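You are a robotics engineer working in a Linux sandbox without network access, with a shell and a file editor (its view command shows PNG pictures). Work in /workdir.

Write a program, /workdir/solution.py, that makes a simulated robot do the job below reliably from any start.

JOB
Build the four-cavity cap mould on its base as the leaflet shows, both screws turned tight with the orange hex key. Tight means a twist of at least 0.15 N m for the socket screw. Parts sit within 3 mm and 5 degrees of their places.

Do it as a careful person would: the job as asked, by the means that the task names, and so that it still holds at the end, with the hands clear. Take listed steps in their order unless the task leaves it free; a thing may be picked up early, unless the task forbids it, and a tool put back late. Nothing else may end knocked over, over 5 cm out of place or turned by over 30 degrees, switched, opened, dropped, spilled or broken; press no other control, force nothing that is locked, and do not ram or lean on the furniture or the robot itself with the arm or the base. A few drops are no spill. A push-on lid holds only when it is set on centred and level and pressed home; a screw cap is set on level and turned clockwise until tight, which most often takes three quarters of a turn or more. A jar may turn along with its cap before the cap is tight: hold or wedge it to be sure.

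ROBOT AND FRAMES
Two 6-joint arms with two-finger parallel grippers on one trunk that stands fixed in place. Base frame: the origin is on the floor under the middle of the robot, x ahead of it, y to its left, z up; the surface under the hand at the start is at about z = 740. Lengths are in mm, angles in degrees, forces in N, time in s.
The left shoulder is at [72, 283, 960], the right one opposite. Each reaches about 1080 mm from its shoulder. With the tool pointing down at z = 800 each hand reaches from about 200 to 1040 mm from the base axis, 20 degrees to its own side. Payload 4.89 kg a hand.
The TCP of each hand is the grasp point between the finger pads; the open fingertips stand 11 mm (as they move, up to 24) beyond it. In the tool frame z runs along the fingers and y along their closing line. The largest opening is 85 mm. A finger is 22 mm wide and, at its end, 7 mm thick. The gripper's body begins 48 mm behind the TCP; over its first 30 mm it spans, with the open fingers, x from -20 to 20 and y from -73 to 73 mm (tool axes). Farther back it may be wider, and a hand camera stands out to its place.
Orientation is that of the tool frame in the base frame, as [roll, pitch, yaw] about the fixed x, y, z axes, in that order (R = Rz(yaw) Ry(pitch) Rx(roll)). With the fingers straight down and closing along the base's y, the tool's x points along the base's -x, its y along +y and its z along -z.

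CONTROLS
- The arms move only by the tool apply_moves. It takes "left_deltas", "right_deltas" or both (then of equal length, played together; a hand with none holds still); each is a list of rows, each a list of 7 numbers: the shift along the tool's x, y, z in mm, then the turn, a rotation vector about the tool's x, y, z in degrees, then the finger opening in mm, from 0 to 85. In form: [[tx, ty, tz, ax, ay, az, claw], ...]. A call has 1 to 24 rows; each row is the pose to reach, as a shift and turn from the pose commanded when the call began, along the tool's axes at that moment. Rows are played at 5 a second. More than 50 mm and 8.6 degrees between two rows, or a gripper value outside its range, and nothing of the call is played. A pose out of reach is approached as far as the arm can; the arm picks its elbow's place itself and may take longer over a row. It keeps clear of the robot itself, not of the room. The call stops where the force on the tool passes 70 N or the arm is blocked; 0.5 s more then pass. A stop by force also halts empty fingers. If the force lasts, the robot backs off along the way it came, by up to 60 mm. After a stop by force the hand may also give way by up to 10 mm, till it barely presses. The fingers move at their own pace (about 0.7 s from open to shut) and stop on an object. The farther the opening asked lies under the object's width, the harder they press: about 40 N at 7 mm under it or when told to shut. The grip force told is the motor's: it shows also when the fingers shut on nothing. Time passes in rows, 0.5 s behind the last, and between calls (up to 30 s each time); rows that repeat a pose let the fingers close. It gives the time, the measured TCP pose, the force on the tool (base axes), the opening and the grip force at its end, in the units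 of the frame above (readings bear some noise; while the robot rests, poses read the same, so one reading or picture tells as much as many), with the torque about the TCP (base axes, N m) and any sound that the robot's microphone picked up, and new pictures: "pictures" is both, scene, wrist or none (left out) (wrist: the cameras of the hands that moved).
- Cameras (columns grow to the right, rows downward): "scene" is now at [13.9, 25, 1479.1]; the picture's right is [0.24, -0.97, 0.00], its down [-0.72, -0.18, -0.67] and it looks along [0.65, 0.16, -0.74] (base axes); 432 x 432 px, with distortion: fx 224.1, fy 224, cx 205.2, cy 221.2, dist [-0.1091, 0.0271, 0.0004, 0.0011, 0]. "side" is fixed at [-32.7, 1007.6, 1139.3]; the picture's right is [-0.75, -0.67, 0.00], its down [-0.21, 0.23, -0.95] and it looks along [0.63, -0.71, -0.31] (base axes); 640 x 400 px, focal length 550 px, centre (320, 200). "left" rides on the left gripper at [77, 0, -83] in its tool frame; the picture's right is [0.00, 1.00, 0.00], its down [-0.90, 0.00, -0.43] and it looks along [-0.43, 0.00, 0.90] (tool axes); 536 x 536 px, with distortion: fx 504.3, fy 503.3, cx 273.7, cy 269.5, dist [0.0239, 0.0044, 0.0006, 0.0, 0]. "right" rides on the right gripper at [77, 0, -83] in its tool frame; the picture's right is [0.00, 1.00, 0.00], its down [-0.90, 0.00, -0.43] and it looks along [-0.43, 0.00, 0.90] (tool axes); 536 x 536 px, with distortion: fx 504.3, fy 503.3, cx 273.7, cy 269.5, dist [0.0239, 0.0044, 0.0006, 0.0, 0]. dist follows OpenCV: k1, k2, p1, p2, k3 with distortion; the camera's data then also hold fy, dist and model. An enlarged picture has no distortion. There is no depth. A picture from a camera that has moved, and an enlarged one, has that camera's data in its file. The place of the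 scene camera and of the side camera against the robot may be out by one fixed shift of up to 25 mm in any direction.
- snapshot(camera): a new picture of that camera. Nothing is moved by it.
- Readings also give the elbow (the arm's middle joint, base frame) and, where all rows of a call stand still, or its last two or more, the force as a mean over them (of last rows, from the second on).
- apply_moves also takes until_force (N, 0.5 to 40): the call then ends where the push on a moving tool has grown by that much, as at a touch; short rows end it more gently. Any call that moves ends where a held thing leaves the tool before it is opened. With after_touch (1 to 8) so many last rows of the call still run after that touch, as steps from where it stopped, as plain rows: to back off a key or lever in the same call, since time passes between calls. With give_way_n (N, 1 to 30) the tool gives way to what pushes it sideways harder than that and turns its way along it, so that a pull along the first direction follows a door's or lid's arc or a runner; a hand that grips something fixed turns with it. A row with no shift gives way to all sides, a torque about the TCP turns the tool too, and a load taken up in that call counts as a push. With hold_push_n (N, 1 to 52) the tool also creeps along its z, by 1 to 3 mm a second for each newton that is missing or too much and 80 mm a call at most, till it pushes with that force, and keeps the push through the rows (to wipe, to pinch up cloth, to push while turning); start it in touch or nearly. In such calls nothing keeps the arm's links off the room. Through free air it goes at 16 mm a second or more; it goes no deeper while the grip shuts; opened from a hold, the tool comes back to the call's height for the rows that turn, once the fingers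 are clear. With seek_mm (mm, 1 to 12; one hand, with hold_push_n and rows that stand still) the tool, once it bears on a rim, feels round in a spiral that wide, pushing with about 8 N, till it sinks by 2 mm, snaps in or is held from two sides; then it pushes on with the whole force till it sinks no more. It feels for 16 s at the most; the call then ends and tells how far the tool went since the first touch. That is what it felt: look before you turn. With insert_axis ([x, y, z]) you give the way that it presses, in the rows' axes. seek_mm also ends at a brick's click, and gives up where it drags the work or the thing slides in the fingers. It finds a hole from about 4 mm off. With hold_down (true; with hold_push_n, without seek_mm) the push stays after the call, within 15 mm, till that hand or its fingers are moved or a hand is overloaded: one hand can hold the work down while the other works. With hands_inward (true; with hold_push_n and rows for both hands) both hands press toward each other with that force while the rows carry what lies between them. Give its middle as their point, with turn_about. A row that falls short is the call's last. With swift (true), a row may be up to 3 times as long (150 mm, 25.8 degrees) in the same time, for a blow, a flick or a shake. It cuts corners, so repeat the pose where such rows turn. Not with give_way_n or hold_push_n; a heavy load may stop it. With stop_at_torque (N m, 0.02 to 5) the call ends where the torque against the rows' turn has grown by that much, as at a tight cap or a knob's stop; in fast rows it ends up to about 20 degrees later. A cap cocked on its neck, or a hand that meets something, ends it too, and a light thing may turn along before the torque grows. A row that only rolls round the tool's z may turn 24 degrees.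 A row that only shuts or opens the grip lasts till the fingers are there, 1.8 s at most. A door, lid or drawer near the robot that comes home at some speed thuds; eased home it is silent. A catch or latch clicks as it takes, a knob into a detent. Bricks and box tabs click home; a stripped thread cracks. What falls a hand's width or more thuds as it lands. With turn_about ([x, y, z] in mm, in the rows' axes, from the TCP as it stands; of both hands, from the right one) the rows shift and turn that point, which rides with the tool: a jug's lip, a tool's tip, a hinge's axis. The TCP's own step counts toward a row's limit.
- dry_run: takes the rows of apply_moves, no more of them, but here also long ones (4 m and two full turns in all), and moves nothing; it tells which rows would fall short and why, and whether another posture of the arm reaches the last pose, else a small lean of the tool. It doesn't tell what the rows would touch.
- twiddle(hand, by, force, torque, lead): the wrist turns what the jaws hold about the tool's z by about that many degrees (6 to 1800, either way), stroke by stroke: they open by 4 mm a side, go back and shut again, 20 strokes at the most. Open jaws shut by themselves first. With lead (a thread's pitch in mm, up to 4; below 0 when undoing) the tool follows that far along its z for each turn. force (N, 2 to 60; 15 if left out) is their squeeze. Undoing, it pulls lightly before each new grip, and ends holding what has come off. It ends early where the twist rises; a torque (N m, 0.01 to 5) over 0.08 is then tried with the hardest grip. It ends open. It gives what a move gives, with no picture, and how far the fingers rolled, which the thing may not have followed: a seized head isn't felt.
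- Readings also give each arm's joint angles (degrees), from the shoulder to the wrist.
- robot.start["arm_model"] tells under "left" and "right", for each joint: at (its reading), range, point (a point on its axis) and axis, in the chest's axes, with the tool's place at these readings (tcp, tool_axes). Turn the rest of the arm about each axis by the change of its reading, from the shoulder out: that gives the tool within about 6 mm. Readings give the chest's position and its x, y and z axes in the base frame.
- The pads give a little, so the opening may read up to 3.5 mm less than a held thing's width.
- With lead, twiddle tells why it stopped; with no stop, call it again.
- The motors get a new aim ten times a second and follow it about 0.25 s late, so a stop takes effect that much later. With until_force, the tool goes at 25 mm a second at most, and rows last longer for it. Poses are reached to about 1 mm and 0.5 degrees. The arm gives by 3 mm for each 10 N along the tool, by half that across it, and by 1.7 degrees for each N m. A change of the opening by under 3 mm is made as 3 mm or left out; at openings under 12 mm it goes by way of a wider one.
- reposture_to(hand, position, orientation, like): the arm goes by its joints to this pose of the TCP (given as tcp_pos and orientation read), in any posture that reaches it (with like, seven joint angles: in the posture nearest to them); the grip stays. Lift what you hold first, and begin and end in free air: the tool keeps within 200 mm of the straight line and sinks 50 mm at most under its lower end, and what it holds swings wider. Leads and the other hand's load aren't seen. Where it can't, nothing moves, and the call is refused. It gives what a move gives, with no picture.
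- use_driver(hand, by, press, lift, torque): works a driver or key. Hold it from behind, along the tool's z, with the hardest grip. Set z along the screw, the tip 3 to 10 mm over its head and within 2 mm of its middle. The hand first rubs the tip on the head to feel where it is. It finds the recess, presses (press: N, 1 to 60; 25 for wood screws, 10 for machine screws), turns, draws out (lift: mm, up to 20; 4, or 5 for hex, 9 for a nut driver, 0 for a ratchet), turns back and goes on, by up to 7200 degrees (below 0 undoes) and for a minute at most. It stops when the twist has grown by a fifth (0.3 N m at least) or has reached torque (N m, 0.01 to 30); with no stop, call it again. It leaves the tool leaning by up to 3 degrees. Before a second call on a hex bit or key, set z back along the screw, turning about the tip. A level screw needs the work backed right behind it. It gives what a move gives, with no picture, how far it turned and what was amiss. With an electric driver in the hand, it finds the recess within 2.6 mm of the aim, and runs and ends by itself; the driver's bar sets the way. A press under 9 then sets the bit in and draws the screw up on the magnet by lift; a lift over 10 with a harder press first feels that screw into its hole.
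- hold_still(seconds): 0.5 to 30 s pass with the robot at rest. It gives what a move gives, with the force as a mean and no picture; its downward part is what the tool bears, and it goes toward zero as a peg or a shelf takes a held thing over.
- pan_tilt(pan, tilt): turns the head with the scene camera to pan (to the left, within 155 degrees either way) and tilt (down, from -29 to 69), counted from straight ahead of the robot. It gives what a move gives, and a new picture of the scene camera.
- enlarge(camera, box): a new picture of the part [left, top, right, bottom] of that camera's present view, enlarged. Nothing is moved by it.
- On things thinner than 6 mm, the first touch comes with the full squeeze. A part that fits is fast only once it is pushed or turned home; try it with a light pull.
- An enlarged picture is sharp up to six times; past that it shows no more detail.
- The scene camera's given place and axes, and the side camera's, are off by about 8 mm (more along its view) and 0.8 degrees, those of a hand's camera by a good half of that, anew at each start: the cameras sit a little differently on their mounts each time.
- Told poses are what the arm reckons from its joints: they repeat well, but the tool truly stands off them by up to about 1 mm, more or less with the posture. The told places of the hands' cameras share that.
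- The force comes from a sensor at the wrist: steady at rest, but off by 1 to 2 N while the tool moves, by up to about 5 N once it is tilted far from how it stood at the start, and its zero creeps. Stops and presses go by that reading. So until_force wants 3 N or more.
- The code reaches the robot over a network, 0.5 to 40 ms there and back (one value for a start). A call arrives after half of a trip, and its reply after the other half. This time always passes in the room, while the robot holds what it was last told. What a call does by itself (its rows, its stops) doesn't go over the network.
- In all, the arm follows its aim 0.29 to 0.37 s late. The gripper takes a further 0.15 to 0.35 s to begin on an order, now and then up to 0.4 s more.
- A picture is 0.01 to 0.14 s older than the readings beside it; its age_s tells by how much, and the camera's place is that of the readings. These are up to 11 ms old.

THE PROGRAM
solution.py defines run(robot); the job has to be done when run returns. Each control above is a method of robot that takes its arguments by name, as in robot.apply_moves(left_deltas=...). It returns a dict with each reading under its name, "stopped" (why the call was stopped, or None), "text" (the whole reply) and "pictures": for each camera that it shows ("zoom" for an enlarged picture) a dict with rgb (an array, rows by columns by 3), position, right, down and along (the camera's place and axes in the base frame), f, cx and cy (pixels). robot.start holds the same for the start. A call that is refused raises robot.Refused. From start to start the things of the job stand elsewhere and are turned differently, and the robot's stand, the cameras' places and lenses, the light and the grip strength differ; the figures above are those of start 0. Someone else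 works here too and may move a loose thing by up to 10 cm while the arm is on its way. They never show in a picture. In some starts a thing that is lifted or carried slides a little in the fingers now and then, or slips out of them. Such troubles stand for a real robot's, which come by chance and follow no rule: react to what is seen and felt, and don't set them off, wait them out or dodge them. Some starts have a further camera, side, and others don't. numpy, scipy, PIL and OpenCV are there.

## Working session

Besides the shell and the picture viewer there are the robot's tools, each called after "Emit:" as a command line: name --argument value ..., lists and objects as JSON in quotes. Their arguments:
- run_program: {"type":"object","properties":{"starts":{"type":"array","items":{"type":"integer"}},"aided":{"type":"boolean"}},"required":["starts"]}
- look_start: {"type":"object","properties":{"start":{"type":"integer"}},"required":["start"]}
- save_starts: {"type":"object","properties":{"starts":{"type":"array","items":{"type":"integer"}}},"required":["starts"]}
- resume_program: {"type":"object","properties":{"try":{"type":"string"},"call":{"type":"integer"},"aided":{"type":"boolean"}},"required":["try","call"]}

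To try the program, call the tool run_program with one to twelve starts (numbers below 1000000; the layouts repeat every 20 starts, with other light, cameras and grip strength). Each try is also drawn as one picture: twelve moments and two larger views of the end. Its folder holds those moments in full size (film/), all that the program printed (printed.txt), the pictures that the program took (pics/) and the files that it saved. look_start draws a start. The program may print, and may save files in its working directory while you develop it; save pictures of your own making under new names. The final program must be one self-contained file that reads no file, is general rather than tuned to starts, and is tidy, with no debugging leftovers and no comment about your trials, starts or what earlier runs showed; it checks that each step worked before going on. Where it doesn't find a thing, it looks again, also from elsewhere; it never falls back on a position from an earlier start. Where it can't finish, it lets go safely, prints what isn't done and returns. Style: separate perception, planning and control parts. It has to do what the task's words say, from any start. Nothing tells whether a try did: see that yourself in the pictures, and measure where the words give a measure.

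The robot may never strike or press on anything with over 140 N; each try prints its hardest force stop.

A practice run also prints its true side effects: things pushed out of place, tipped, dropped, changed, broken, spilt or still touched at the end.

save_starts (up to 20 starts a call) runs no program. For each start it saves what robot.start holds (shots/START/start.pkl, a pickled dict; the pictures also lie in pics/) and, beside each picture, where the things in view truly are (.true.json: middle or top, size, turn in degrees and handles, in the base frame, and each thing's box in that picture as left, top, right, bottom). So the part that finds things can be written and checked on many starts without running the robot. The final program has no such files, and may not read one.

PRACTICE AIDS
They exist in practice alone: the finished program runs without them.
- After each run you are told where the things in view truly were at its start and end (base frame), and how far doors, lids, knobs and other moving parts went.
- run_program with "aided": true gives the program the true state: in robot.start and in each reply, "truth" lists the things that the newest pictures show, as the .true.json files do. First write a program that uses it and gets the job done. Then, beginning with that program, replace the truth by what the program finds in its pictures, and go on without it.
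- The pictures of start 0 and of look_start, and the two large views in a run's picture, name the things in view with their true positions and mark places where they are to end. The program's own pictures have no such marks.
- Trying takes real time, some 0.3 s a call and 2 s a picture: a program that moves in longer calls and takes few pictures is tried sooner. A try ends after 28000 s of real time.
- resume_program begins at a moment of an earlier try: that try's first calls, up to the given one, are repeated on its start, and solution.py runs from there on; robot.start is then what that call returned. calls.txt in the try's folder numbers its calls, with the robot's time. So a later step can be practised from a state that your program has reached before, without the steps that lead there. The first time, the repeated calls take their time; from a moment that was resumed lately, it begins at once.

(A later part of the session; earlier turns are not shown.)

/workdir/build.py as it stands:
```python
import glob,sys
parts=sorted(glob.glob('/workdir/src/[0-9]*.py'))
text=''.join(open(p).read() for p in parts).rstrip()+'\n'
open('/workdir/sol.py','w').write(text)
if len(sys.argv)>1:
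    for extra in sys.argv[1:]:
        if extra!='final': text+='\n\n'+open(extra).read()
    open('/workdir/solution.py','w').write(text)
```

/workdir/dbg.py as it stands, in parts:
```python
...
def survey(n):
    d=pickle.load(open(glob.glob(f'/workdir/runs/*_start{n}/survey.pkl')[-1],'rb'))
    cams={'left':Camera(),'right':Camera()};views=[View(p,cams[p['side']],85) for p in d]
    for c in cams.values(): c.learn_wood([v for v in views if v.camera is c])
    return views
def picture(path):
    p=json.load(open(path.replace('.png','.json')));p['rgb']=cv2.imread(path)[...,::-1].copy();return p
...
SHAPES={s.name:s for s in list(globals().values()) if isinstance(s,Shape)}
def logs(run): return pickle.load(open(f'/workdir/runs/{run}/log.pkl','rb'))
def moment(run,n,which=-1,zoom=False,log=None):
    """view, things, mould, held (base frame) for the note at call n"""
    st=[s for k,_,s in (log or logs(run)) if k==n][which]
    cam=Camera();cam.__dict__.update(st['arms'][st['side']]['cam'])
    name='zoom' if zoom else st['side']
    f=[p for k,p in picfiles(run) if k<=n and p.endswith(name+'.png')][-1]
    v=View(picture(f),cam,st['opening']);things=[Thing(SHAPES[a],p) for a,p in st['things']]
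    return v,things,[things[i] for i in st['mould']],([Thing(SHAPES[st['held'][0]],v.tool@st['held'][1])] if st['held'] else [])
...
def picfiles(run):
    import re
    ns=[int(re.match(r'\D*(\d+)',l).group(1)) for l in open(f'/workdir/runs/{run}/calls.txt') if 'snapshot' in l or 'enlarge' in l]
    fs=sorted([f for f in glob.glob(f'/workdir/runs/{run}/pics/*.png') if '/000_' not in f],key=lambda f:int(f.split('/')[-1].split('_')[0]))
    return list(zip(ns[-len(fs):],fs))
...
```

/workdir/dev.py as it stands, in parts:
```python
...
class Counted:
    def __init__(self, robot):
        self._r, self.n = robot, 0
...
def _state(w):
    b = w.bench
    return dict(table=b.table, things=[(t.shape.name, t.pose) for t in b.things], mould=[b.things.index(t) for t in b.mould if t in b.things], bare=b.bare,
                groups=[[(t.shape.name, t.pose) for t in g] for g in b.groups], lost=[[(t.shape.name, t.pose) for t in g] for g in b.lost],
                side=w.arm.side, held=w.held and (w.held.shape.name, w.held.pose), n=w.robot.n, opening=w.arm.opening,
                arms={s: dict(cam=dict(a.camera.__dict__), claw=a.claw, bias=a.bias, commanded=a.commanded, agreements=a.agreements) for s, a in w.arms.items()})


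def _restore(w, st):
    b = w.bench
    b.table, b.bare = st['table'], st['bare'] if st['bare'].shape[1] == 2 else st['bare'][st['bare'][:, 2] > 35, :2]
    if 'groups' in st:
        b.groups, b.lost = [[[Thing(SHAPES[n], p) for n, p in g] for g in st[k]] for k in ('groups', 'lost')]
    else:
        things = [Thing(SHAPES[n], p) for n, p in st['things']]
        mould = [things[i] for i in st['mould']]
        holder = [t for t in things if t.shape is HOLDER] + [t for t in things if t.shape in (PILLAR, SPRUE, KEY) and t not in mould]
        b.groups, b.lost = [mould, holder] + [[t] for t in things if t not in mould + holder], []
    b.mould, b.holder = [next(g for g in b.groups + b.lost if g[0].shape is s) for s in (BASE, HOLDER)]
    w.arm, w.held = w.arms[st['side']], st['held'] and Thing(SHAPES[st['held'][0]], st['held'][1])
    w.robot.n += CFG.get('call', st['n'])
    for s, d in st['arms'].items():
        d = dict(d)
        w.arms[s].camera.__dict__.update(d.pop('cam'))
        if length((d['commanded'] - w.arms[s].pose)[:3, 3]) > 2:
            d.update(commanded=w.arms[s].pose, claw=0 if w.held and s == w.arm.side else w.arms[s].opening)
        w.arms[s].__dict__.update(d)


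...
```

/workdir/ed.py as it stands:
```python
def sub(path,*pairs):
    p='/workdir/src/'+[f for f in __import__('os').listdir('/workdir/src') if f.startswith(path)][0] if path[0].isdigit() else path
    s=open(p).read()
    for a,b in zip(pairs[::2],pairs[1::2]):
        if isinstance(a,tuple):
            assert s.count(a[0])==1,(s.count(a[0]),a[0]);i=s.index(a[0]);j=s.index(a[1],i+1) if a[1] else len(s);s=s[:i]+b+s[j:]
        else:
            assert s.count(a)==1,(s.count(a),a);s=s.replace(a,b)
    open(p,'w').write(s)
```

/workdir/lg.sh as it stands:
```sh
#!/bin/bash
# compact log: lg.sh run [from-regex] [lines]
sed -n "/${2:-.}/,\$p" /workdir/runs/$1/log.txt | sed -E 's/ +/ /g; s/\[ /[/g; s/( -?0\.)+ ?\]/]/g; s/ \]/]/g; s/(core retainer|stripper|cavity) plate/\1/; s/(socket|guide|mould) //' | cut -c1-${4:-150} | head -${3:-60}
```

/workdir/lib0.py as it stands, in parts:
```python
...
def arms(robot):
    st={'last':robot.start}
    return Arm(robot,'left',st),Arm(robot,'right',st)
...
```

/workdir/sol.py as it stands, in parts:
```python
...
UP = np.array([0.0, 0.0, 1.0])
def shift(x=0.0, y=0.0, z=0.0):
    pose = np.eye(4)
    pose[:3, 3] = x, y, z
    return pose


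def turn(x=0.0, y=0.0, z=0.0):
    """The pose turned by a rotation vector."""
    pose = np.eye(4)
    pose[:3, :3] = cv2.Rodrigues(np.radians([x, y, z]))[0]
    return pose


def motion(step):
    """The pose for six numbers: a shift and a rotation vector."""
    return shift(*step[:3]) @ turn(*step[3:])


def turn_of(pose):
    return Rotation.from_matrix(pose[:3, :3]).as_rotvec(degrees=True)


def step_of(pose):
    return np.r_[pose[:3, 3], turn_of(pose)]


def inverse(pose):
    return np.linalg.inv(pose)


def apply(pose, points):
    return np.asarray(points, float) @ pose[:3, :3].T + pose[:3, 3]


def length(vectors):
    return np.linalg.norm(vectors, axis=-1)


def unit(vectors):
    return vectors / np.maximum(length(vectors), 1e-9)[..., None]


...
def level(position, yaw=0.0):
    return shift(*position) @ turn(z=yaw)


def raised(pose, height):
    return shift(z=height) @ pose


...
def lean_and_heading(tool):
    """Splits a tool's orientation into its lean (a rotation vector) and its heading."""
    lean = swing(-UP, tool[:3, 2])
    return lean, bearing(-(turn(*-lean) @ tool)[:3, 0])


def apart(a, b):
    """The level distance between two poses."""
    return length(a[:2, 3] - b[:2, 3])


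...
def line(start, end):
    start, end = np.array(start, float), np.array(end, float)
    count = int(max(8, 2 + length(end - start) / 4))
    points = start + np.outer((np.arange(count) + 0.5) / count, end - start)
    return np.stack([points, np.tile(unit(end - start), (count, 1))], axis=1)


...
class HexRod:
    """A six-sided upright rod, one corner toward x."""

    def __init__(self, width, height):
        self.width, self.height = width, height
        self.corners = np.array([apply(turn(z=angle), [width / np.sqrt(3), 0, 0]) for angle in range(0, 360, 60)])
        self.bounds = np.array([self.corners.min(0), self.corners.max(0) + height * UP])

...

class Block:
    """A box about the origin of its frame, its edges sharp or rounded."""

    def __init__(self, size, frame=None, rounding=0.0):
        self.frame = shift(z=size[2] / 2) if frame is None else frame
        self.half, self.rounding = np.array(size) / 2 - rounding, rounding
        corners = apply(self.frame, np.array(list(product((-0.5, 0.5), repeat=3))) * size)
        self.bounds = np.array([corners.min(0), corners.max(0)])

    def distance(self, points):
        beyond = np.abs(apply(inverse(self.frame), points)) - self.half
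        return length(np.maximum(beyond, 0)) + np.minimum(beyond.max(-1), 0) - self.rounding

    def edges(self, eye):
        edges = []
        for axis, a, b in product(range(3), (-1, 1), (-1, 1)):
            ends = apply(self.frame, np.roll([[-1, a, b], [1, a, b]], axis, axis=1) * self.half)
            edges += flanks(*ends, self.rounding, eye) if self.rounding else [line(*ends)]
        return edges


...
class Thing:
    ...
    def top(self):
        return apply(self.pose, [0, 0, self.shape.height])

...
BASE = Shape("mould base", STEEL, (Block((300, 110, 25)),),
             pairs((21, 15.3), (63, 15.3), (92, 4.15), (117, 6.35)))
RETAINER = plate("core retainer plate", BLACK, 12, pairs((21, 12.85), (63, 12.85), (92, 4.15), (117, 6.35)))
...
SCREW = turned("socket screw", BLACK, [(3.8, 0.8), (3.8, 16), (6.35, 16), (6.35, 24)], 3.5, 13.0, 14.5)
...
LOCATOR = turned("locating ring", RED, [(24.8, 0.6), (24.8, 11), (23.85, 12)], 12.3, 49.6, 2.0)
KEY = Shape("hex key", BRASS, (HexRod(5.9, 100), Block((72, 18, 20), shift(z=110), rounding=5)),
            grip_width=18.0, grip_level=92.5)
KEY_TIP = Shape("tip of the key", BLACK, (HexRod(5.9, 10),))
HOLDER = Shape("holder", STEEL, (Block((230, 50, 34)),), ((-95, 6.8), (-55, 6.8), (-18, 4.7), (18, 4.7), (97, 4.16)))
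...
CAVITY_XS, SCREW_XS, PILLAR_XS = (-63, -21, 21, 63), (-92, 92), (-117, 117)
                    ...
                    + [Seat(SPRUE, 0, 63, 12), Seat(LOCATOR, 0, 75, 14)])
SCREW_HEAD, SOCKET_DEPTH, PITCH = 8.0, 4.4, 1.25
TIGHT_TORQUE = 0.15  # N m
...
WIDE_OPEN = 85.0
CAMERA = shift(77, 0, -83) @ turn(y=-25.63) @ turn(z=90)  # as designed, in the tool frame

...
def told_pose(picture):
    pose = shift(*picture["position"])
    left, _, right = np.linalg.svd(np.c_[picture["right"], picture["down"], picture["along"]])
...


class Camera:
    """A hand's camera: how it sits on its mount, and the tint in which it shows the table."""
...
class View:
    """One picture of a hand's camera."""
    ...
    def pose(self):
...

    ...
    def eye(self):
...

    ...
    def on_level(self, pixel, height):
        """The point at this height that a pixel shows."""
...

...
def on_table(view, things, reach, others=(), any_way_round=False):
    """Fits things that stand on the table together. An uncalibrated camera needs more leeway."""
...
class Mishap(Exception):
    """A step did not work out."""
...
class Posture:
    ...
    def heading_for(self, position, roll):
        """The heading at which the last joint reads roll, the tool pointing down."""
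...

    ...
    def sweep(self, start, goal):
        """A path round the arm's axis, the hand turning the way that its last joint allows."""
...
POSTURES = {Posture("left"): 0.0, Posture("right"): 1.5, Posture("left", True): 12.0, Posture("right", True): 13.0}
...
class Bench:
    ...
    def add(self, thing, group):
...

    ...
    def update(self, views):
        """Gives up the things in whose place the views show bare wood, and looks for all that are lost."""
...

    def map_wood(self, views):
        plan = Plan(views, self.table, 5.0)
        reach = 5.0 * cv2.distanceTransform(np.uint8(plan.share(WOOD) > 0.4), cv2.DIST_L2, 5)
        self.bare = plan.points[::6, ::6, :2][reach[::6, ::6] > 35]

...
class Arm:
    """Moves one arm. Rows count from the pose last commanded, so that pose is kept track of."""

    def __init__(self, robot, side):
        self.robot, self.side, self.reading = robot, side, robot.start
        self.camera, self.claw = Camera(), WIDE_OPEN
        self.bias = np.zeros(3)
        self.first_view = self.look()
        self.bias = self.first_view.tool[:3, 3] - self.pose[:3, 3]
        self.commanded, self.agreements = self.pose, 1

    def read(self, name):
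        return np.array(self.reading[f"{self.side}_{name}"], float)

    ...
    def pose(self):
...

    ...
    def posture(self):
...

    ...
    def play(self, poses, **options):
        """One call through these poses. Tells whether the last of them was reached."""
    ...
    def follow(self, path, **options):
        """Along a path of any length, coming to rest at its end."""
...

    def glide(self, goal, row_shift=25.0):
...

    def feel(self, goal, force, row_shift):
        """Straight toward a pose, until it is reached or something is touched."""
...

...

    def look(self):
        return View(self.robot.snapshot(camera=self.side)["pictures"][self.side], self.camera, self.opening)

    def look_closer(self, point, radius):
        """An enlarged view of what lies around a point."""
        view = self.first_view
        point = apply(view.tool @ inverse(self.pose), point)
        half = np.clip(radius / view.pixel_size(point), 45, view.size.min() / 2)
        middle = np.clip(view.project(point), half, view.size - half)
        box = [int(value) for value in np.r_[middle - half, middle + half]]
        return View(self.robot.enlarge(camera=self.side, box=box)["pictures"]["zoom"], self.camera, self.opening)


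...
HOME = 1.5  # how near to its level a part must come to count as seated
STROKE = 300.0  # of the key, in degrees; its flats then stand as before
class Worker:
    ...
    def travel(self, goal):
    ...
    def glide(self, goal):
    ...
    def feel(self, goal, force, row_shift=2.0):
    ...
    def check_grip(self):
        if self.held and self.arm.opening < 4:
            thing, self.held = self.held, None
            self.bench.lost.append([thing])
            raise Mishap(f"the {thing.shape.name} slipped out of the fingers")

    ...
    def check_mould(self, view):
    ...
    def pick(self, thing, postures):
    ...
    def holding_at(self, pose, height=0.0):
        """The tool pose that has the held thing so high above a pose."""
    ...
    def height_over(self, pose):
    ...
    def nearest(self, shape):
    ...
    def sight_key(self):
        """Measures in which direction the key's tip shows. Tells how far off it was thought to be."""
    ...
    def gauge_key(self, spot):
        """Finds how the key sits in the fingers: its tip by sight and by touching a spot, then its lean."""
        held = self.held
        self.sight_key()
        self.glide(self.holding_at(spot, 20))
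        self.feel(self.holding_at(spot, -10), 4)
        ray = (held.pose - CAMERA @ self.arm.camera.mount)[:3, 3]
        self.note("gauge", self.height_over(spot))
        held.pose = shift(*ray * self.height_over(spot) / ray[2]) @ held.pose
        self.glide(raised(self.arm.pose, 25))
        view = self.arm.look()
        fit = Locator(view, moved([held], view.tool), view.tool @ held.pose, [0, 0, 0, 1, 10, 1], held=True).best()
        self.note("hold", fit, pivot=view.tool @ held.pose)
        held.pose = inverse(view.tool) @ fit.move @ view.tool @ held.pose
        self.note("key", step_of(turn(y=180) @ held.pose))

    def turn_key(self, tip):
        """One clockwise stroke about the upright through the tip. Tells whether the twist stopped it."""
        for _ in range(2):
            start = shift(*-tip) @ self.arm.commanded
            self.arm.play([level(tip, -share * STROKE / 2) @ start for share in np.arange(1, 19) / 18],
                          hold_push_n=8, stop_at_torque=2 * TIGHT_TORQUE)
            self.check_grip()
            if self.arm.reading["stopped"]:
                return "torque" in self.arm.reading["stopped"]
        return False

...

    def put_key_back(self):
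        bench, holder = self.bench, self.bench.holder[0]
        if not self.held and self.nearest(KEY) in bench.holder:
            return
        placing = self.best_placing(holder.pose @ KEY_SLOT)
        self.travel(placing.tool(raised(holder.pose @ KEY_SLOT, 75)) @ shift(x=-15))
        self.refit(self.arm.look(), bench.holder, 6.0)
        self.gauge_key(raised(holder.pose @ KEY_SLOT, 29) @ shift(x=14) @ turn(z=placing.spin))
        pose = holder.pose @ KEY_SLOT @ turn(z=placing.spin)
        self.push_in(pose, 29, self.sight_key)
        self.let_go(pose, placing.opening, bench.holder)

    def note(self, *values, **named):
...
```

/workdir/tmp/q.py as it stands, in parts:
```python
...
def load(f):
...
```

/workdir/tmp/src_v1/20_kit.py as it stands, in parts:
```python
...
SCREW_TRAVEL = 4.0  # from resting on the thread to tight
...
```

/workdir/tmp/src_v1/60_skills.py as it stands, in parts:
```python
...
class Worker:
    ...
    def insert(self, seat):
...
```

View /workdir/tmp/a.png

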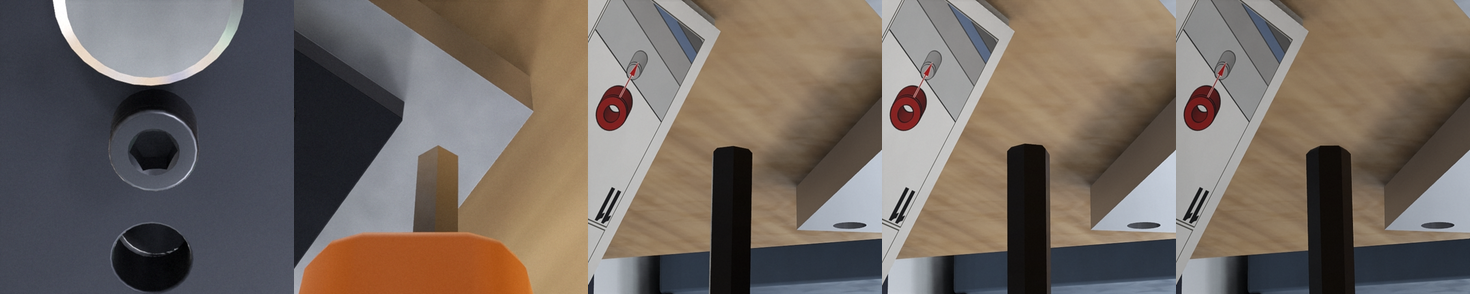

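```bash
cd /workdir && cat > tmp/t6.py <<'E'
import sys; sys.path.insert(0,'/workdir')
from dbg import *
for run in sys.argv[1:]:
    L=logs(run);pf=dict(picfiles(run))
    for side in ('left','right'):
        A=[];B=[];seen=set()
        for n,_,st in L:
            if st['side']!=side or n in seen or n not in pf: continue
            seen.add(n);p=json.load(open(pf[n].replace('.png','.json')))
            tool=told_pose(p)@inverse(CAMERA);c=st['arms'][side]['commanded']
            A.append(np.c_[np.eye(3),c[:3,:2]]);B.append((tool-c)[:3,3]);bias=st['arms'][side]['bias']
        if len(A)>3:
            A=np.vstack(A);B=np.concatenate(B);x=np.linalg.lstsq(A,B)[0]
            print(run,side,len(seen),'base',x[:3],'tool',x[3:],'rms %.2f'%np.std(B-A@x),'bias',bias)
E
python3 tmp/t6.py 020_start{1,22,27,28}; cat runs/025_start28/pics/$(ls runs/025_start28/pics | grep zoom.json | tail -1); python3 - <<'E'
import pickle,numpy as np
from sol import *
np.set_printoptions(precision=2,suppress=True)
for n in range(8):
    s=pickle.load(open(f'shots/{n}/start.pkl','rb'))
    print(n,*[step_of(inverse(shift(*s[k+'_tcp_pos'])@motion(np.r_[0,0,0,Rotation.from_euler('xyz',s[k+'_orientation'],degrees=True).as_rotvec(degrees=True)]))@told_pose(s['pictures'][k])@inverse(CAMERA)) for k in ('left','right')])
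E
```

```text
020_start1 left 28 base [ 0.29  0.18 -0.09] tool [-0.03 -0.17] rms 0.28 bias [-0.3  -0.55 -0.09]
020_start22 left 20 base [-0.27 -0.18 -0.22] tool [0.13 0.19] rms 0.23 bias [-0.02  0.74  0.39]
020_start27 left 27 base [ 0.13  0.08 -0.23] tool [ 0.19 -0.09] rms 0.29 bias [-0.61 -0.21  0.11]
020_start28 left 31 base [0.25 0.15 0.01] tool [ 0.19 -0.01] rms 0.30 bias [ 0.3  -0.33  0.  ]
{"position": [534.8, 86.6, 1096.1], "right": [-0.154, -0.9881, 0.0016], "down": [-0.8697, 0.1364, 0.4743], "along": [-0.4688, 0.0717, -0.8804], "f": 2626.2, "cx": 310.6, "cy": 500.0, "age_s": 0.043}0 [-0.29 -0.36 -0.09 -0.03  0.01 -0.01] [-0.68  0.68  0.92 -0.04  0.02  0.05]
1 [ 0.3  -0.55  0.09 -0.05  0.14  0.02] [-0.95 -0.02  1.23 -0.06  0.17  0.01]
2 [0.03 0.22 0.03 0.1  0.02 0.05] [ 1.1   0.01  0.9   0.06  0.07 -0.01]
3 [ 0.18  0.5  -0.03  0.    0.12 -0.08] [ 0.63  0.25  0.71 -0.02  0.16 -0.09]
4 [ 0.67 -0.22 -0.15 -0.02  0.16  0.12] [ 0.22 -0.84  1.3  -0.09  0.15  0.05]
5 [-0.48  0.69 -0.2  -0.11  0.15 -0.02] [ 0.23  1.44  1.22 -0.15  0.16 -0.02]
6 [-0.08 -0.49 -0.11  0.05  0.22  0.04] [-0.68 -0.06  1.09  0.01  0.19 -0.04]
7 [ 0.19  0.4  -0.31 -0.03 -0.01  0.04] [ 0.73 -0.64  0.93 -0.05  0.02  0.01]
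```

```bash
cd /workdir && cat > tmp/t7.py <<'E'
import sys; sys.path.insert(0,'/workdir')
from dbg import *
for run in sys.argv[1:]:
    L=logs(run);pf=picfiles(run);st0=pickle.load(open(f'/workdir/runs/{run}/states.pkl','rb'))[1]
    rows=[]
    cam=Camera();cam.__dict__.update(st0['arms']['left']['cam'])
    things=[Thing(SHAPES[a],p) for a,p in st0['things']];base=things[st0['mould'][0]]
    def add(tag,v,others):
        f=on_table(v,[base],3,others);p=v.on_level(v.centre,base.top[2])
        if f.count>150: rows.append((tag,v.tool,(apply(f.move,p)-p)[:2],f.count,length(p-v.eye)))
    for k,f in [(k,f) for k,f in pf if k<=st0['n'] and f.endswith('left.png')][-5:]:
        add('cal',View(picture(f),cam,85),[t for t in things if t is not base])
    seen=set()
    for n,what,st in L:
        if what[:2]==('refit','mould base') and st['side']=='left' and n not in seen and n<215:
            seen.add(n);v,th,mould,held=moment(run,n,log=L);add(n,v,[t for t in th if t is not mould[0]]+held)
    A=np.vstack([np.c_[np.eye(2),t[:2,:2]] for _,t,*_ in rows[5:]]);B=np.concatenate([r[2] for r in rows[5:]]);x=np.linalg.lstsq(A,B)[0]
    print(run,'base',x[:2],'tool',x[2:],'rms %.2f'%np.std(B-A@x))
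    if run.endswith('28'):
      for tag,t,d,c,dist in rows: print('  ',tag,round(lean_and_heading(t)[1]),round(length(lean_and_heading(t)[0])),'base',d,'tool',d@t[:2,:2],c,round(dist))
E
python3 tmp/t7.py 020_start{1,22,27,28}
```

```text
020_start1 base [0.16 0.13] tool [-0.07 -0.11] rms 0.18
020_start22 base [-6.73  7.57] tool [-9.61 -3.19] rms 0.11
020_start27 base [-0.22  0.03] tool [-0.15 -0.  ] rms 0.09
020_start28 base [0.13 0.18] tool [-0.14 -0.13] rms 0.09
   cal 134 22 base [0.16 0.06] tool [ 0.06 -0.16] 353 193
   cal 66 0 base [-0.17  0.05] tool [0.02 0.18] 353 193
   cal -1 22 base [ 0.09 -0.01] tool [-0.08 -0.01] 305 193
   cal -68 0 base [-0.03 -0.18] tool [-0.16 -0.1 ] 359 193
   cal -136 22 base [0.   0.05] tool [ 0.03 -0.03] 321 193
   51 -89 0 base [-0.09  0.06] tool [ 0.06 -0.09] 158 188
   57 -89 1 base [-0.06 -0.05] tool [-0.05 -0.06] 218 230
   66 -89 0 base [ 0.11 -0.05] tool [-0.05  0.11] 190 210
   73 -88 3 base [-0.11  0.1 ] tool [ 0.11 -0.11] 238 229
   82 -89 0 base [ 0.07 -0.04] tool [-0.05  0.07] 213 210
   88 -89 0 base [0.12 0.2 ] tool [0.2  0.12] 254 229
   104 91 0 base [0.25 0.33] tool [-0.33 -0.26] 196 230
```

```bash
cd /workdir && python3 - <<'E'
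import pickle,glob
from dbg import *
for f in ['runs/003_start1/views.pkl','runs/004_start1/views.pkl','runs/016_start28/survey.pkl']:
    d=pickle.load(open(f,'rb'));print(len(d),[k for k in d[0]] if isinstance(d,list) else list(d)[:5])
E
```

```text
10 ['position', 'right', 'down', 'along', 'f', 'cx', 'cy', 'fy', 'dist', 'model', 'age_s', 'rgb', 'tcp', 'R', 'tag', 'q']
56 ['position', 'right', 'down', 'along', 'f', 'cx', 'cy', 'fy', 'dist', 'model', 'age_s', 'rgb', 'tcp', 'R', 'tag', 'c']
8 ['position', 'right', 'down', 'along', 'f', 'cx', 'cy', 'fy', 'dist', 'model', 'age_s', 'rgb', 'side', 'tcp', 'R', 'q']
```

```bash
cd /workdir && python3 - <<'E'
import pickle,glob
from dbg import *
def pairs_(d):
    for p in d:
        r=shift(*p['tcp']);r[:3,:3]=p['R'];yield r,told_pose(p)@inverse(CAMERA)
sets=[('003',pickle.load(open('runs/003_start1/views.pkl','rb')))]
for n in (22,27,28):
    d=pickle.load(open(f'runs/016_start{n}/survey.pkl','rb'))
    sets+=[(f'{n}{s}',[p for p in d if p['side']==s]) for s in ('left','right')][:2 if n==28 else 1]
for name,d in sets:
    print(name)
    for r,t in pairs_(d):
        print('  ',round(lean_and_heading(r)[1]),r[:3,3].round(),'base',(t-r)[:3,3],turn_of(t@inverse(r)),'tool',step_of(inverse(r)@t)[[0,1,3,4]])
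E
```

```text
003
   0 [428. 212. 895.] base [-0.3  -0.48  0.01] [ 0.05  0.14 -0.03] tool [ 0.3  -0.48 -0.05  0.14]
   0 [470. 212. 804.] base [ 0.07 -0.57 -0.42] [ 0.04  0.16 -0.02] tool [-0.07 -0.57 -0.04  0.16]
   60 [450. 207. 855.] base [ 0.09 -0.65 -0.22] [-0.03  0.13  0.01] tool [ 0.51 -0.41 -0.09  0.09]
   120 [456. 207. 855.] base [ 0.05 -0.37  0.41] [-0.1  -0.05 -0.08] tool [ 0.35  0.14 -0.01  0.12]
   -60 [450. 217. 855.] base [-0.1  -0.42 -0.02] [ 0.2   0.13 -0.06] tool [-0.32 -0.3   0.01  0.24]
   -120 [456. 216. 856.] base [-0.06 -0.19 -0.32] [ 0.12 -0.07  0.03] tool [-0.2   0.05  0.    0.14]
   -180 [459. 212. 855.] base [ 0.05 -0.48 -0.12] [ 0.01 -0.11 -0.03] tool [0.05 0.48 0.01 0.11]
   -90 [453. 188. 866.] base [-0.02 -0.21  0.04] [ 0.23  0.07 -0.04] tool [-0.18 -0.02  0.05  0.23]
   0 [486. 212. 866.] base [-0.48 -0.51 -0.09] [0.06 0.15 0.02] tool [ 0.4  -0.51 -0.05  0.15]
   0 [486. 212. 866.] base [-0.48 -0.52  0.01] [0.06 0.15 0.01] tool [ 0.44 -0.51 -0.05  0.15]
22left
   0 [ 389.  620. 1143.] base [0.09 0.39 0.19] [0.04 0.04 0.  ] tool [-0.    0.39 -0.04  0.04]
   0 [ 555.  600. 1152.] base [-0.25  0.67  0.15] [-0.03  0.06  0.08] tool [0.27 0.67 0.05 0.06]
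   0 [ 553.  260. 1153.] base [-0.04  0.93 -0.02] [-0.06  0.02 -0.02] tool [0.04 0.93 0.05 0.02]
   0 [ 360.  260. 1142.] base [-0.24  0.89  0.19] [ 0.05  0.02 -0.02] tool [ 0.3   0.89 -0.05  0.02]
27left
   0 [ 389.  620. 1143.] base [-0.62 -0.23  0.16] [-0.01  0.16 -0.03] tool [ 0.63 -0.23 -0.01  0.16]
   0 [ 554.  600. 1152.] base [-0.47 -0.19  0.17] [-0.05  0.13 -0.01] tool [ 0.49 -0.19  0.05  0.13]
   0 [ 554.  260. 1152.] base [-0.61 -0.3  -0.33] [-0.03  0.13 -0.04] tool [ 0.52 -0.3   0.02  0.13]
   0 [ 359.  261. 1141.] base [-0.71 -0.19  0.16] [ 0.02  0.2  -0.06] tool [ 0.71 -0.19 -0.05  0.2 ]
28left
   0 [ 389.  620. 1143.] base [ 0.21 -0.57  0.04] [-0.03  0.1  -0.03] tool [-0.17 -0.57  0.01  0.1 ]
   0 [ 555.  600. 1152.] base [0.21 0.13 0.28] [-0.02  0.02  0.01] tool [-0.15  0.13  0.02  0.02]
   0 [ 555.  260. 1153.] base [0.37 0.14 0.01] [0.04 0.1  0.01] tool [-0.36  0.13 -0.04  0.1 ]
   0 [ 359.  261. 1142.] base [ 0.47 -0.39  0.06] [-0.    0.1  -0.08] tool [-0.41 -0.39 -0.03  0.1 ]
28right
   0 [ 554.  -60. 1153.] base [ 0.64  0.5  -0.91] [ 0.02  0.11 -0.04] tool [-0.81  0.5  -0.02  0.11]
   0 [ 359.  -60. 1142.] base [ 0.46  0.7  -0.78] [-0.01  0.08  0.03] tool [-0.75  0.69  0.02  0.08]
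   0 [ 389. -320. 1142.] base [ 0.23  0.74 -0.75] [-0.01  0.05 -0.05] tool [-0.53  0.73 -0.01  0.05]
   0 [ 555. -320. 1153.] base [ 0.1   0.73 -0.7 ] [-0.01  0.11 -0.06] tool [-0.25  0.73  0.    0.11]
```

```bash
cd /workdir && python3 - <<'E'
from ed import sub
sub('25','turn(y=-25.63)','turn(y=-25.5)')
sub('20',('    def __init__(self, width, height):','class Block'),'''    def __init__(self, width, low, high):
        self.width, self.rise = width, (high - low) * UP
        self.corners = np.array([apply(turn(z=angle), [width / np.sqrt(3), 0, low]) for angle in range(0, 360, 60)])
        self.bounds = np.array([self.corners.min(0), self.corners.max(0) + self.rise])

    def distance(self, points):
        aside = (points @ unit(np.cross(UP, self.corners)).T).max(-1) - self.width / 2
        return np.max([aside, self.bounds[0, 2] - points[..., 2], points[..., 2] - self.bounds[1, 2]], axis=0)

    def edges(self, eye):
        order = (self.corners @ np.cross(UP, eye)).argsort()
        return ([line(corner, corner + self.rise) for corner in self.corners[order[[0, -1]]]]
                + [line(*pair) for pair in zip(self.corners, np.roll(self.corners, 1, axis=0))])


''','HexRod(5.9, 100)','HexRod(5.9, 0.7, 100)','HexRod(5.9, 10)','HexRod(5.9, 0.7, 10)',
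'SCREW_HEAD, SOCKET_DEPTH, PITCH = 8.0, 4.4, 1.25','SCREW_HEAD, SOCKET_DEPTH, SCREW_TRAVEL = 8.0, 5.3, 5.0')
sub('50',
('        self.bias = np.zeros(3)','        self.commanded, self.agreements = self.pose, 1\n\n    def read'),'''        self.bias, self.looks = np.zeros(3), 0  # how the readings stand off the poses told with pictures
        self.first_view = self.look()
''',
('    def look(self):','    def look_closer'),'''    def view_of(self, picture):
        view = View(picture, self.camera, self.opening)
        self.looks += 1
        self.bias = self.bias + (view.tool - self.pose)[:3, 3] / self.looks
        return view

    def look(self):
        return self.view_of(self.robot.snapshot(camera=self.side)["pictures"][self.side])

''',
'View(self.robot.enlarge(camera=self.side, box=box)["pictures"]["zoom"], self.camera, self.opening)','self.view_of(self.robot.enlarge(camera=self.side, box=box)["pictures"]["zoom"])')
sub('60',('    def turn_key','    def put_key_back'),'''    def stroke(self, head):
        """Sets the key on a screw and turns it clockwise, pressing. Tells whether the twist stopped it."""
        self.glide(self.holding_at(head, SCREW_TRAVEL + 4))
        self.feel(self.holding_at(head, -SOCKET_DEPTH - 2), 4)
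        self.note("key touch", self.height_over(head))
        for _ in range(2):
            start = shift(*-head[:3, 3]) @ self.arm.commanded
            self.arm.play([level(head[:3, 3], -share * STROKE / 2) @ start for share in np.arange(1, 19) / 18],
                          hold_push_n=8, stop_at_torque=2 * TIGHT_TORQUE)
            self.check_grip()
            if self.arm.reading["stopped"]:
                return "torque" in self.arm.reading["stopped"]
        return False

    def tighten(self, number):
        bench = self.bench
        if not self.held:
            self.pick(self.nearest(KEY), [posture for posture in POSTURES if not posture.flipped])
        arm, screw = self.arm, [thing for thing in bench.mould if thing.shape is SCREW][number]
        heading = arm.posture.heading_for(screw.top, STROKE / 2 * arm.posture.outward)
        self.travel(self.holding_at(level(screw.top, heading), 45))
        self.check_mould(arm.look())
        head = level(bench.tight_head(screw), heading)
        beside = shift(*18 * bench.mould[0].pose[:3, 1] - SCREW_HEAD * UP) @ head
        aims = [head, head] + [head @ shift(*apply(turn(z=angle), [0.9, 0, 0])) for angle in (0, 120, 240, 60, 180, 300)]
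        in_doubt = True
        for _ in range(14):
            if self.sight_key() > 2.0 or in_doubt:
                self.gauge_key(beside)
            resisted = self.stroke(aims[0])
            short = self.height_over(head) + SOCKET_DEPTH
            self.note("stroke", short, resisted, arm.read("force"), arm.read("wrist_torque"))
            self.glide(raised(arm.pose, 25 - short))
            if resisted and abs(short) < HOME:
                screw.pose = raised(head, -SCREW.height)
                return
            missed = short > SCREW_TRAVEL
            in_doubt = missed or resisted or short < -HOME
            aims = aims[1:] + aims[:1] if missed else aims
            arm.follow(arm.posture.sweep(arm.commanded, self.holding_at(head, 20)))
            self.check_grip()
        raise Mishap("the screw does not come tight")

''',
'''        held = self.held
        self.sight_key()
        self.glide(self.holding_at(spot, 20))''','''        held = self.held
        self.glide(self.holding_at(spot, 25))''',
'self.glide(raised(self.arm.pose, 25))','self.glide(raised(self.arm.pose, 28))',
'Finds how the key sits in the fingers: its tip by sight and by touching a spot, then its lean.','Finds how far off the sighted tip is, by touching a spot with it, and then how the key leans.',
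'''        self.gauge_key(raised(holder''','''        self.sight_key()
        self.gauge_key(raised(holder''')
sub('40','    def map_wood','''    def tight_head(self, screw):
        """The top of a screw once it is tight."""
        base = self.mould[0].pose
        holes = [base @ shift(x, 0, BASE.height + RETAINER.height + SCREW_HEAD) for x in SCREW_XS]
        return min(holes, key=lambda hole: apart(hole, screw.pose))[:3, 3]

    def map_wood''')
sub('dev.py',"bias=a.bias,","bias=a.bias, looks=a.looks,",
"        w.arms[s].camera.__dict__.update(d.pop('cam'))\n","        w.arms[s].camera.__dict__.update(d.pop('cam'))\n")
E
python3 build.py dev.py; echo '{"resume":"024_start28","step":8}' > cfg.json
```

```text
(no output)
```

Emit:
resume_program --try "024_start28" --call 195

```text
start 28: the program ran to its end; ended at 1144 s after 339 calls; force stops 0; side effects: none; picture: runs/026_start28/film.png
truly, at the start (base frame, mm): mould base middle [459.0, 278.0, 752.0], turned -89.0 degrees; core retainer plate middle [253.0, 723.0, 746.0], turned -99.0 degrees; stripper plate middle [395.0, 613.0, 746.0], turned -93.0 degrees; cavity plate middle [566.0, 677.0, 753.0], turned 60.0 degrees; core middle [553.0, 373.0, 764.0], turned 136.0 degrees; stripper ring middle [340.0, 393.0, 746.0], turned -83.0 degrees; core middle [306.0, 160.0, 764.0], turned 0.0 degrees; stripper ring middle [335.0, 2.0, 746.0], turned -71.0 degrees; core middle [389.0, 81.0, 764.0], turned 14.0 degrees; stripper ring middle [225.0, 136.0, 746.0], turned -177.0 degrees; core middle [251.0, -153.0, 764.0], turned 178.0 degrees; stripper ring middle [296.0, 71.0, 746.0], turned 176.0 degrees; guide pillar middle [518.0, 82.0, 783.0], turned -96.0 degrees;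 guide bush middle [641.0, -24.0, 756.0], turned 156.0 degrees; guide pillar middle [514.0, 42.0, 783.0], turned -96.0 degrees; guide bush middle [259.0, -9.0, 756.0], turned -74.0 degrees
truly, at the end (base frame, mm): mould base middle [459.0, 278.0, 752.0], turned -89.0 degrees; core retainer plate middle [459.0, 278.0, 771.0], turned -89.0 degrees; stripper plate middle [459.0, 278.0, 783.0], turned -89.0 degrees; cavity plate middle [459.0, 279.0, 802.0], turned 90.0 degrees; core middle [460.0, 216.0, 783.0], turned 57.0 degrees; stripper ring middle [460.0, 216.0, 791.0], turned 159.0 degrees; core middle [459.0, 299.0, 783.0], turned -56.0 degrees; stripper ring middle [458.0, 342.0, 791.0], turned 54.0 degrees; core middle [459.0, 257.0, 783.0], turned -30.0 degrees; core middle [458.0, 341.0, 783.0], turned -33.0 degrees; guide pillar middle [458.0, 396.0, 784.0], turned 12.0 degrees; guide bush middle [458.0, 397.0, 809.0], turned 125.0 degrees; guide pillar middle [460.0, 162.0, 784.0], turned -78.0 degrees; guide bush middle [460.0, 162.0, 809.0], turned -120.0 degrees; sprue bush middle [459.0, 279.0, 816.0], turned -105.0 degrees; locating ring middle [459.0, 280.0, 821.0], turned 155.0 degrees
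the stripper plate stopped -3.6 mm from its level; trying again
the fingers met something beside the locating ring; trying again
The mould is built. | seeks 4 | real 1244 s
```

```bash
cd /workdir; ./lg.sh 026_start28 . 260 | grep -v 'trim \(core ret\|stripper 0\|cavity 0\)'
```

```text
#8 tighten a screw call 197 t 413.4 left
 199 refit holder 0.77/412 [-0.48 -1.1 0.02 0. 0. -0.05]
 199 trim hex key 0.93/80 [-1.03 -0.18 0.06 0.01 0.48 1.12]
 201 refit holder 0.73/358 [0.3 0.15 -0.01 0. 0. -0.01]
 201 trim hex key 0.91/99 [-0.68 -0.86 0.06 -0.64 0.74 -1.08]
 207 refit base 0.71/1147 [0.06 -0.04 0. 0. 0. 0.09]
 208 tip 0.87/45 [1.78 -0.8] 0.87/45 [1.79 -0.8]
 210 gauge -0.24
 212 hold 0.81/107 [0. 0. 0. -0.55 -1.17 0.18]
 212 key [-4.28 -0.79 -117.19 -0.54 1.83 0.19]
 214 key touch 3.87
 216 stroke 4.47 False [-1.4 -1.1 8.] [-0.17 0.14 0.02]
 220 tip 0.67/44 [0.49 0.94] 0.67/44 [0.47 0.95]
 222 key touch -1.02
 224 stroke 3.37 False [-1.4 -1.1 7.1] [-0.19 0.11 0.02]
 228 tip 0.71/44 [0.28 -0.14] 0.71/44 [0.28 -0.14]
 230 key touch -1.91
 232 stroke 2.09 False [-0.3 -0.8 9.2] [-0.22 -0.09 0.03]
 236 tip 0.74/44 [0.67 0.18] 0.74/44 [0.67 0.18]
 238 key touch -3.08
 240 stroke 0.93 False [-1.9 0.2 7.7] [-0.11 0.27 0.02]
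 244 tip 0.69/45 [-1.29 -0.43] 0.69/45 [-1.3 -0.43]
 246 key touch -4.47
 ! 248 left joints allow a turn about the tool's z of: [30.0, -320.0] | stopped in row 18 (left hand): the torque grew by the amount asked; the comman
 248 stroke -0.46 True [0.1 0.6 0.8] [-0.11 0. 0.01]
#9 tighten a screw call 249 t 547.0 left
 253 refit base 0.73/781 [-0.42 -0.03 0.01 0. 0. -0.14]
 254 tip 0.81/44 [0.92 0.12] 0.81/44 [0.92 0.12]
 256 gauge -1.06
 258 hold 0.75/99 [0. 0. 0. 0.31 -0.22 -0.17]
 258 key [-3.61 -0.08 -116.17 -0.24 1.61 0.02]
 260 key touch 4.10
 262 stroke 4.50 False [-0.1 -2.1 4.8] [-0.29 -0.11 0.03]
 266 tip 0.80/44 [1.16 0.43] 0.80/44 [1.16 0.43]
 268 key touch -0.69
 270 stroke 3.31 False [-0.2 -1.8 6.9] [-0.31 0.23 0.03]
 274 tip 0.81/44 [0.15 -0.31] 0.80/44 [0.1 -0.29]
 276 key touch -1.98
 278 stroke 1.73 False [0.2 -1.9 7.1] [-0.34 0.1 0.03]
 282 tip 0.79/44 [-0.13 0.3] 0.79/44 [-0.13 0.3]
 284 key touch -3.29
 286 stroke 0.20 False [-1.1 -1.6 7.9] [-0.17 0.15 0.03]
 290 tip 0.73/44 [-0.84 -0.25] 0.73/44 [-0.84 -0.25]
 292 key touch -0.20
 294 stroke -0.80 False [-0.1 -1.5 5.7] [-0.37 0. 0.03]
 298 tip 0.80/44 [0.78 0.19] 0.80/44 [0.78 0.19]
 300 key touch -5.80
 ! 301 left joints allow a turn about the tool's z of: [270.0, -80.0] | stopped in row 8 (left hand): the torque grew by the amount asked; the command
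 301 stroke -1.01 True [-0.4 0.9 -0.7] [-0.12 0.06 0.02]
#10 put the key back call 302 t 684.6 left
 304 refit holder 0.71/334 [0.03 0.33 0. 0. 0. 0.08]
 305 tip 0.89/44 [-0.29 0.03] 0.89/44 [-0.3 0.02]
 307 gauge -1.20
 309 hold 0.76/100 [0. 0. 0. 0.26 -0.08 0.15]
 309 key [-3.23 0.35 -115. 0.03 1.54 0.17]
 312 touch -0.11
#11 fit the pillar call 314 t 709.3 left
 316 refit holder 0.77/545 [0.06 -0.1 0. 0. 0. 0.14]
 316 trim pillar 0.63/75 [0.21 0.04 0. -0.01 -0.09]
 318 refit holder 0.76/451 [0.23 -0.14 0. 0. 0. 0.03]
 318 trim pillar 0.66/75 [-0.29 0. 0. -0.02 0.16]
 324 hold pillar 0.66/103 [0.33 0.12 0.1 0.42 -0.93] 0.70/103 [-1.39 0.01 2.17 0.39 -0.24]
 324 refit base 0.83/343 [-0.46 -0.52 0. 0. 0. 0.16]
 327 touch -0.00
 330 trim pillar 0.66/73 [-0.47 -0.22 -0.01]
#12 fit the pillar call 330 t 734.4 left
 332 refit holder 0.85/323 [-0.03 0.19 0. 0. 0. -0.19]
 332 trim pillar 0.68/75 [0.23 0.19 0. 0.2 -0.17]
 334 refit holder 0.84/275 [-0.21 -0.02 0. 0. 0. 0.02]
 334 trim pillar 0.69/75 [-0.16 -0.06 0. -0.07 0.06]
 340 hold pillar 0.70/103 [0.49 0.05 0.1 -0.15 -0.61] 0.73/103 [-0.85 -0.05 1.73 -0.18 -0.05]
 340 refit base 0.79/316 [-0.24 0.54 0. 0. 0. -0.17]
 343 touch -0.02
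 346 trim pillar 0.65/73 [-0.13 0.01]
#13 fit the stripper call 346 t 761.6 left
 348 refit stripper 0.85/376 [-0.03 -0.12 0. 0. 0. 0.01]
 350 refit stripper 0.81/251 [-0.09 0.34 0. 0. 0. -0.04]
 355 hold stripper 0.81/218 [-0.1 0.09 0.22 0.06 0.51 0.3] 0.81/218 [-0.12 0.09 0.3 0.04 0.5 0.29]
 355 refit base 0.68/445 [-0.79 -0.41 0. 0. 0. 0.02]
 358 touch 6.79
 359 hold stripper 0.80/196 [0. -0.01 0.26 0. -1.08 -0.1] 0.79/196 [-0.02 -0.02 0.37 0.04 -1.05 -0.1]
 360 seek -3.56 [-0.98 1.43]
the stripper stopped -3.6 mm from its level; trying again
#13 fit the stripper call 361 t 806.4 left
 363 hold stripper 0.56/214 [0.44 0.36 -0.3 -0.05 -0.23 1.12] 0.82/209 [2.78 0.1 -3.27 -0.12 1.63 0.12]
 363 refit base 0.67/445 [0.5 -0.14 0. 0. 0. -0.11]
 366 touch 35.06
 367 hold stripper 0.80/207 [0.27 -0.11 0.54 -0.11 -4.49 -0.24] 0.81/204 [0.24 -0.1 0.71 -0.05 -4.59 -0.25]
 368 seek -1.55 [-1.08 -3.19]
#14 fit the stripper ring call 371 t 838.7 left
 373 refit stripper ring 0.90/167 [-0.49 0.3]
 375 refit stripper ring 0.89/167 [0.03 0.05]
 381 hold stripper ring 0.86/167 [0.09 0.01 0.06 0.12 -0.06] 0.86/167 [-0.04 0. 0.23 0.12 -0.22]
 381 refit base 0.85/437 [-0.73 -0.38 0. 0. 0. 0.11]
 384 touch 0.05
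 387 trim stripper ring 0.87/120 [0.13 0.29]
#15 fit the stripper ring call 387 t 865.2 left
 389 refit stripper ring 0.90/167 [-0.43 0.59]
 391 refit stripper ring 0.90/167 [0.06 0.07]
 397 hold stripper ring 0.88/167 [-0.04 0.04 -0.04 0.08 -0.37] 0.88/167 [-0.03 0.04 -0.06 0.09 -0.4]
 397 refit base 0.82/662 [-0.39 -0.09 0. 0. 0. -0.02]
 400 touch 2.25
 401 hold stripper ring 0.84/110 [-0.18 0.04 -0.21 0.53 -0.52] 0.85/110 [0.17 0.08 -0.91 0.66 -1.]
 402 seek -0.54 [-1.45 0.38]
 405 trim stripper ring 0.86/108 [-0.52 0.9]
#16 fit the stripper ring call 405 t 900.4 left
 407 refit stripper ring 0.90/166 [0.22 0.15]
 409 refit stripper ring 0.88/166 [-0.31 0.1]
 415 hold stripper ring 0.84/167 [0.4 0.04 0.07 0.06 -0.06] 0.84/167 [0.3 0.03 0.2 0.09 -0.18]
 415 refit base 0.78/648 [-0.54 -0.5 0. 0. 0. -0.2]
 418 touch -0.06
 421 trim stripper ring 0.85/116 [0.21 0.58]
#17 fit the stripper ring call 421 t 927.7 left
 423 refit stripper ring 0.90/167 [-0.08 0.25]
 425 refit stripper ring 0.90/167 [0.16 0.13]
 431 hold stripper ring 0.85/167 [0.06 0.02 0.01 0.01 -0.3] 0.85/167 [-0.06 0.01 0.17 0. -0.5]
 431 refit base 0.85/508 [-0.8 -0.36 0. 0. 0. 0.18]
 434 touch -0.21
 437 trim stripper ring 0.84/116 [-0.1 -0.39]
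#18 fit the cavity call 437 t 954.6 left
 439 refit cavity 0.97/185 [-0.26 -0.16 0. 0. 0. 0.1]
 441 refit cavity 0.97/103 [-0.38 0.16 0. 0. 0. 0.01]
 446 hold cavity 0.88/82 [0.35 0.08 0.23 -0.07 -0.01 -0.08] 0.88/82 [0.29 0.07 0.32 -0.03 0.06 -0.07]
 446 refit base 0.76/627 [0.06 -0.64 0. 0. 0. 0.07]
 449 touch 7.67
 450 hold cavity 0.74/82 [-0.11 -0.04 0.12 0. -0.02 -0.05] 0.75/80 [-0.17 -0.05 0.21 0.04 0.05 -0.04]
 451 seek -0.16 [-0.37 1.78]
#19 fit the bush call 454 t 993.6 left
 456 refit bush 0.86/154 [0.22 0.44]
 458 refit bush 0.84/158 [0.09 -0.1]
 464 hold bush 0.77/160 [0.19 -0.25 0.08 0.07 0.01] 0.78/157 [0.03 -0.26 0.29 0.1 0.07]
 464 refit base 0.81/206 [-0.8 -0.18 0. 0. 0. 0.1]
 467 touch -0.08
 470 trim bush 0.85/136 [-0.1 0.11]
#20 fit the bush call 470 t 1019.2 left
 472 refit bush 0.86/154 [-0.51 -0.92]
 474 refit bush 0.82/158 [0.04 -0.29]
 480 hold bush 0.84/160 [-0.05 -0.14 0.1 -0.17 -0.48] 0.85/157 [-0.29 -0.14 0.43 -0.18 -0.51]
 480 refit base 0.75/417 [0.4 -0.9 0. 0. 0. -0.18]
 483 touch -0.21
 486 trim bush 0.86/136 [0.08 -0.05]
#21 fit the sprue bush call 486 t 1046.0 left
 488 refit holder 0.70/316 [-0.41 -0.99 0. 0. 0. 0.54]
 488 trim sprue bush 0.67/126 [-0.28 -0.29]
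 490 refit holder 0.73/278 [-0.07 0.34 0. 0. 0. -0.24]
 490 trim sprue bush 0.65/126 [-0.22 -0.31]
 496 hold sprue bush 0.71/132 [0.25 0.06 0.2 0.07 0.48] 0.76/132 [-0.38 -0.02 1.11 0.14 0.82]
 496 refit base 0.83/304 [-0.15 0.32 0. 0. 0. -0.05]
 499 touch -0.19
 502 trim sprue bush 0.53/126 [-0.38 0.27]
#22 fit the locating ring call 502 t 1075.1 left
 504 refit locating ring 0.90/205 [-0.39 0.33]
 506 refit locating ring 0.88/205 [0.04 0.03]
 ! 507 left hand out of reach, approached as far as the arm can: row 1 (row 1: the arm would meet the robot's body; short by 4.0 mm and 0.0 degrees) |
the fingers met something beside the locating ring; trying again
 512 update []
#22 fit the locating ring call 512 t 1093.0 left
 517 refit locating ring 0.91/205 [-0.67 -0.07]
 519 refit locating ring 0.91/205 [0.22 0.22]
 525 hold locating ring 0.91/204 [-0.09 0.04 0.4 -0.03 0.54] 0.92/204 [-0.53 0.03 0.96 -0.04 0.04]
 525 refit base 0.76/406 [-0.62 -0.64 0. 0. 0. 0.09]
 528 touch -0.44
 531 trim locating ring 0.88/200 [-0.76 -0.27 0.01]
The is built.
```

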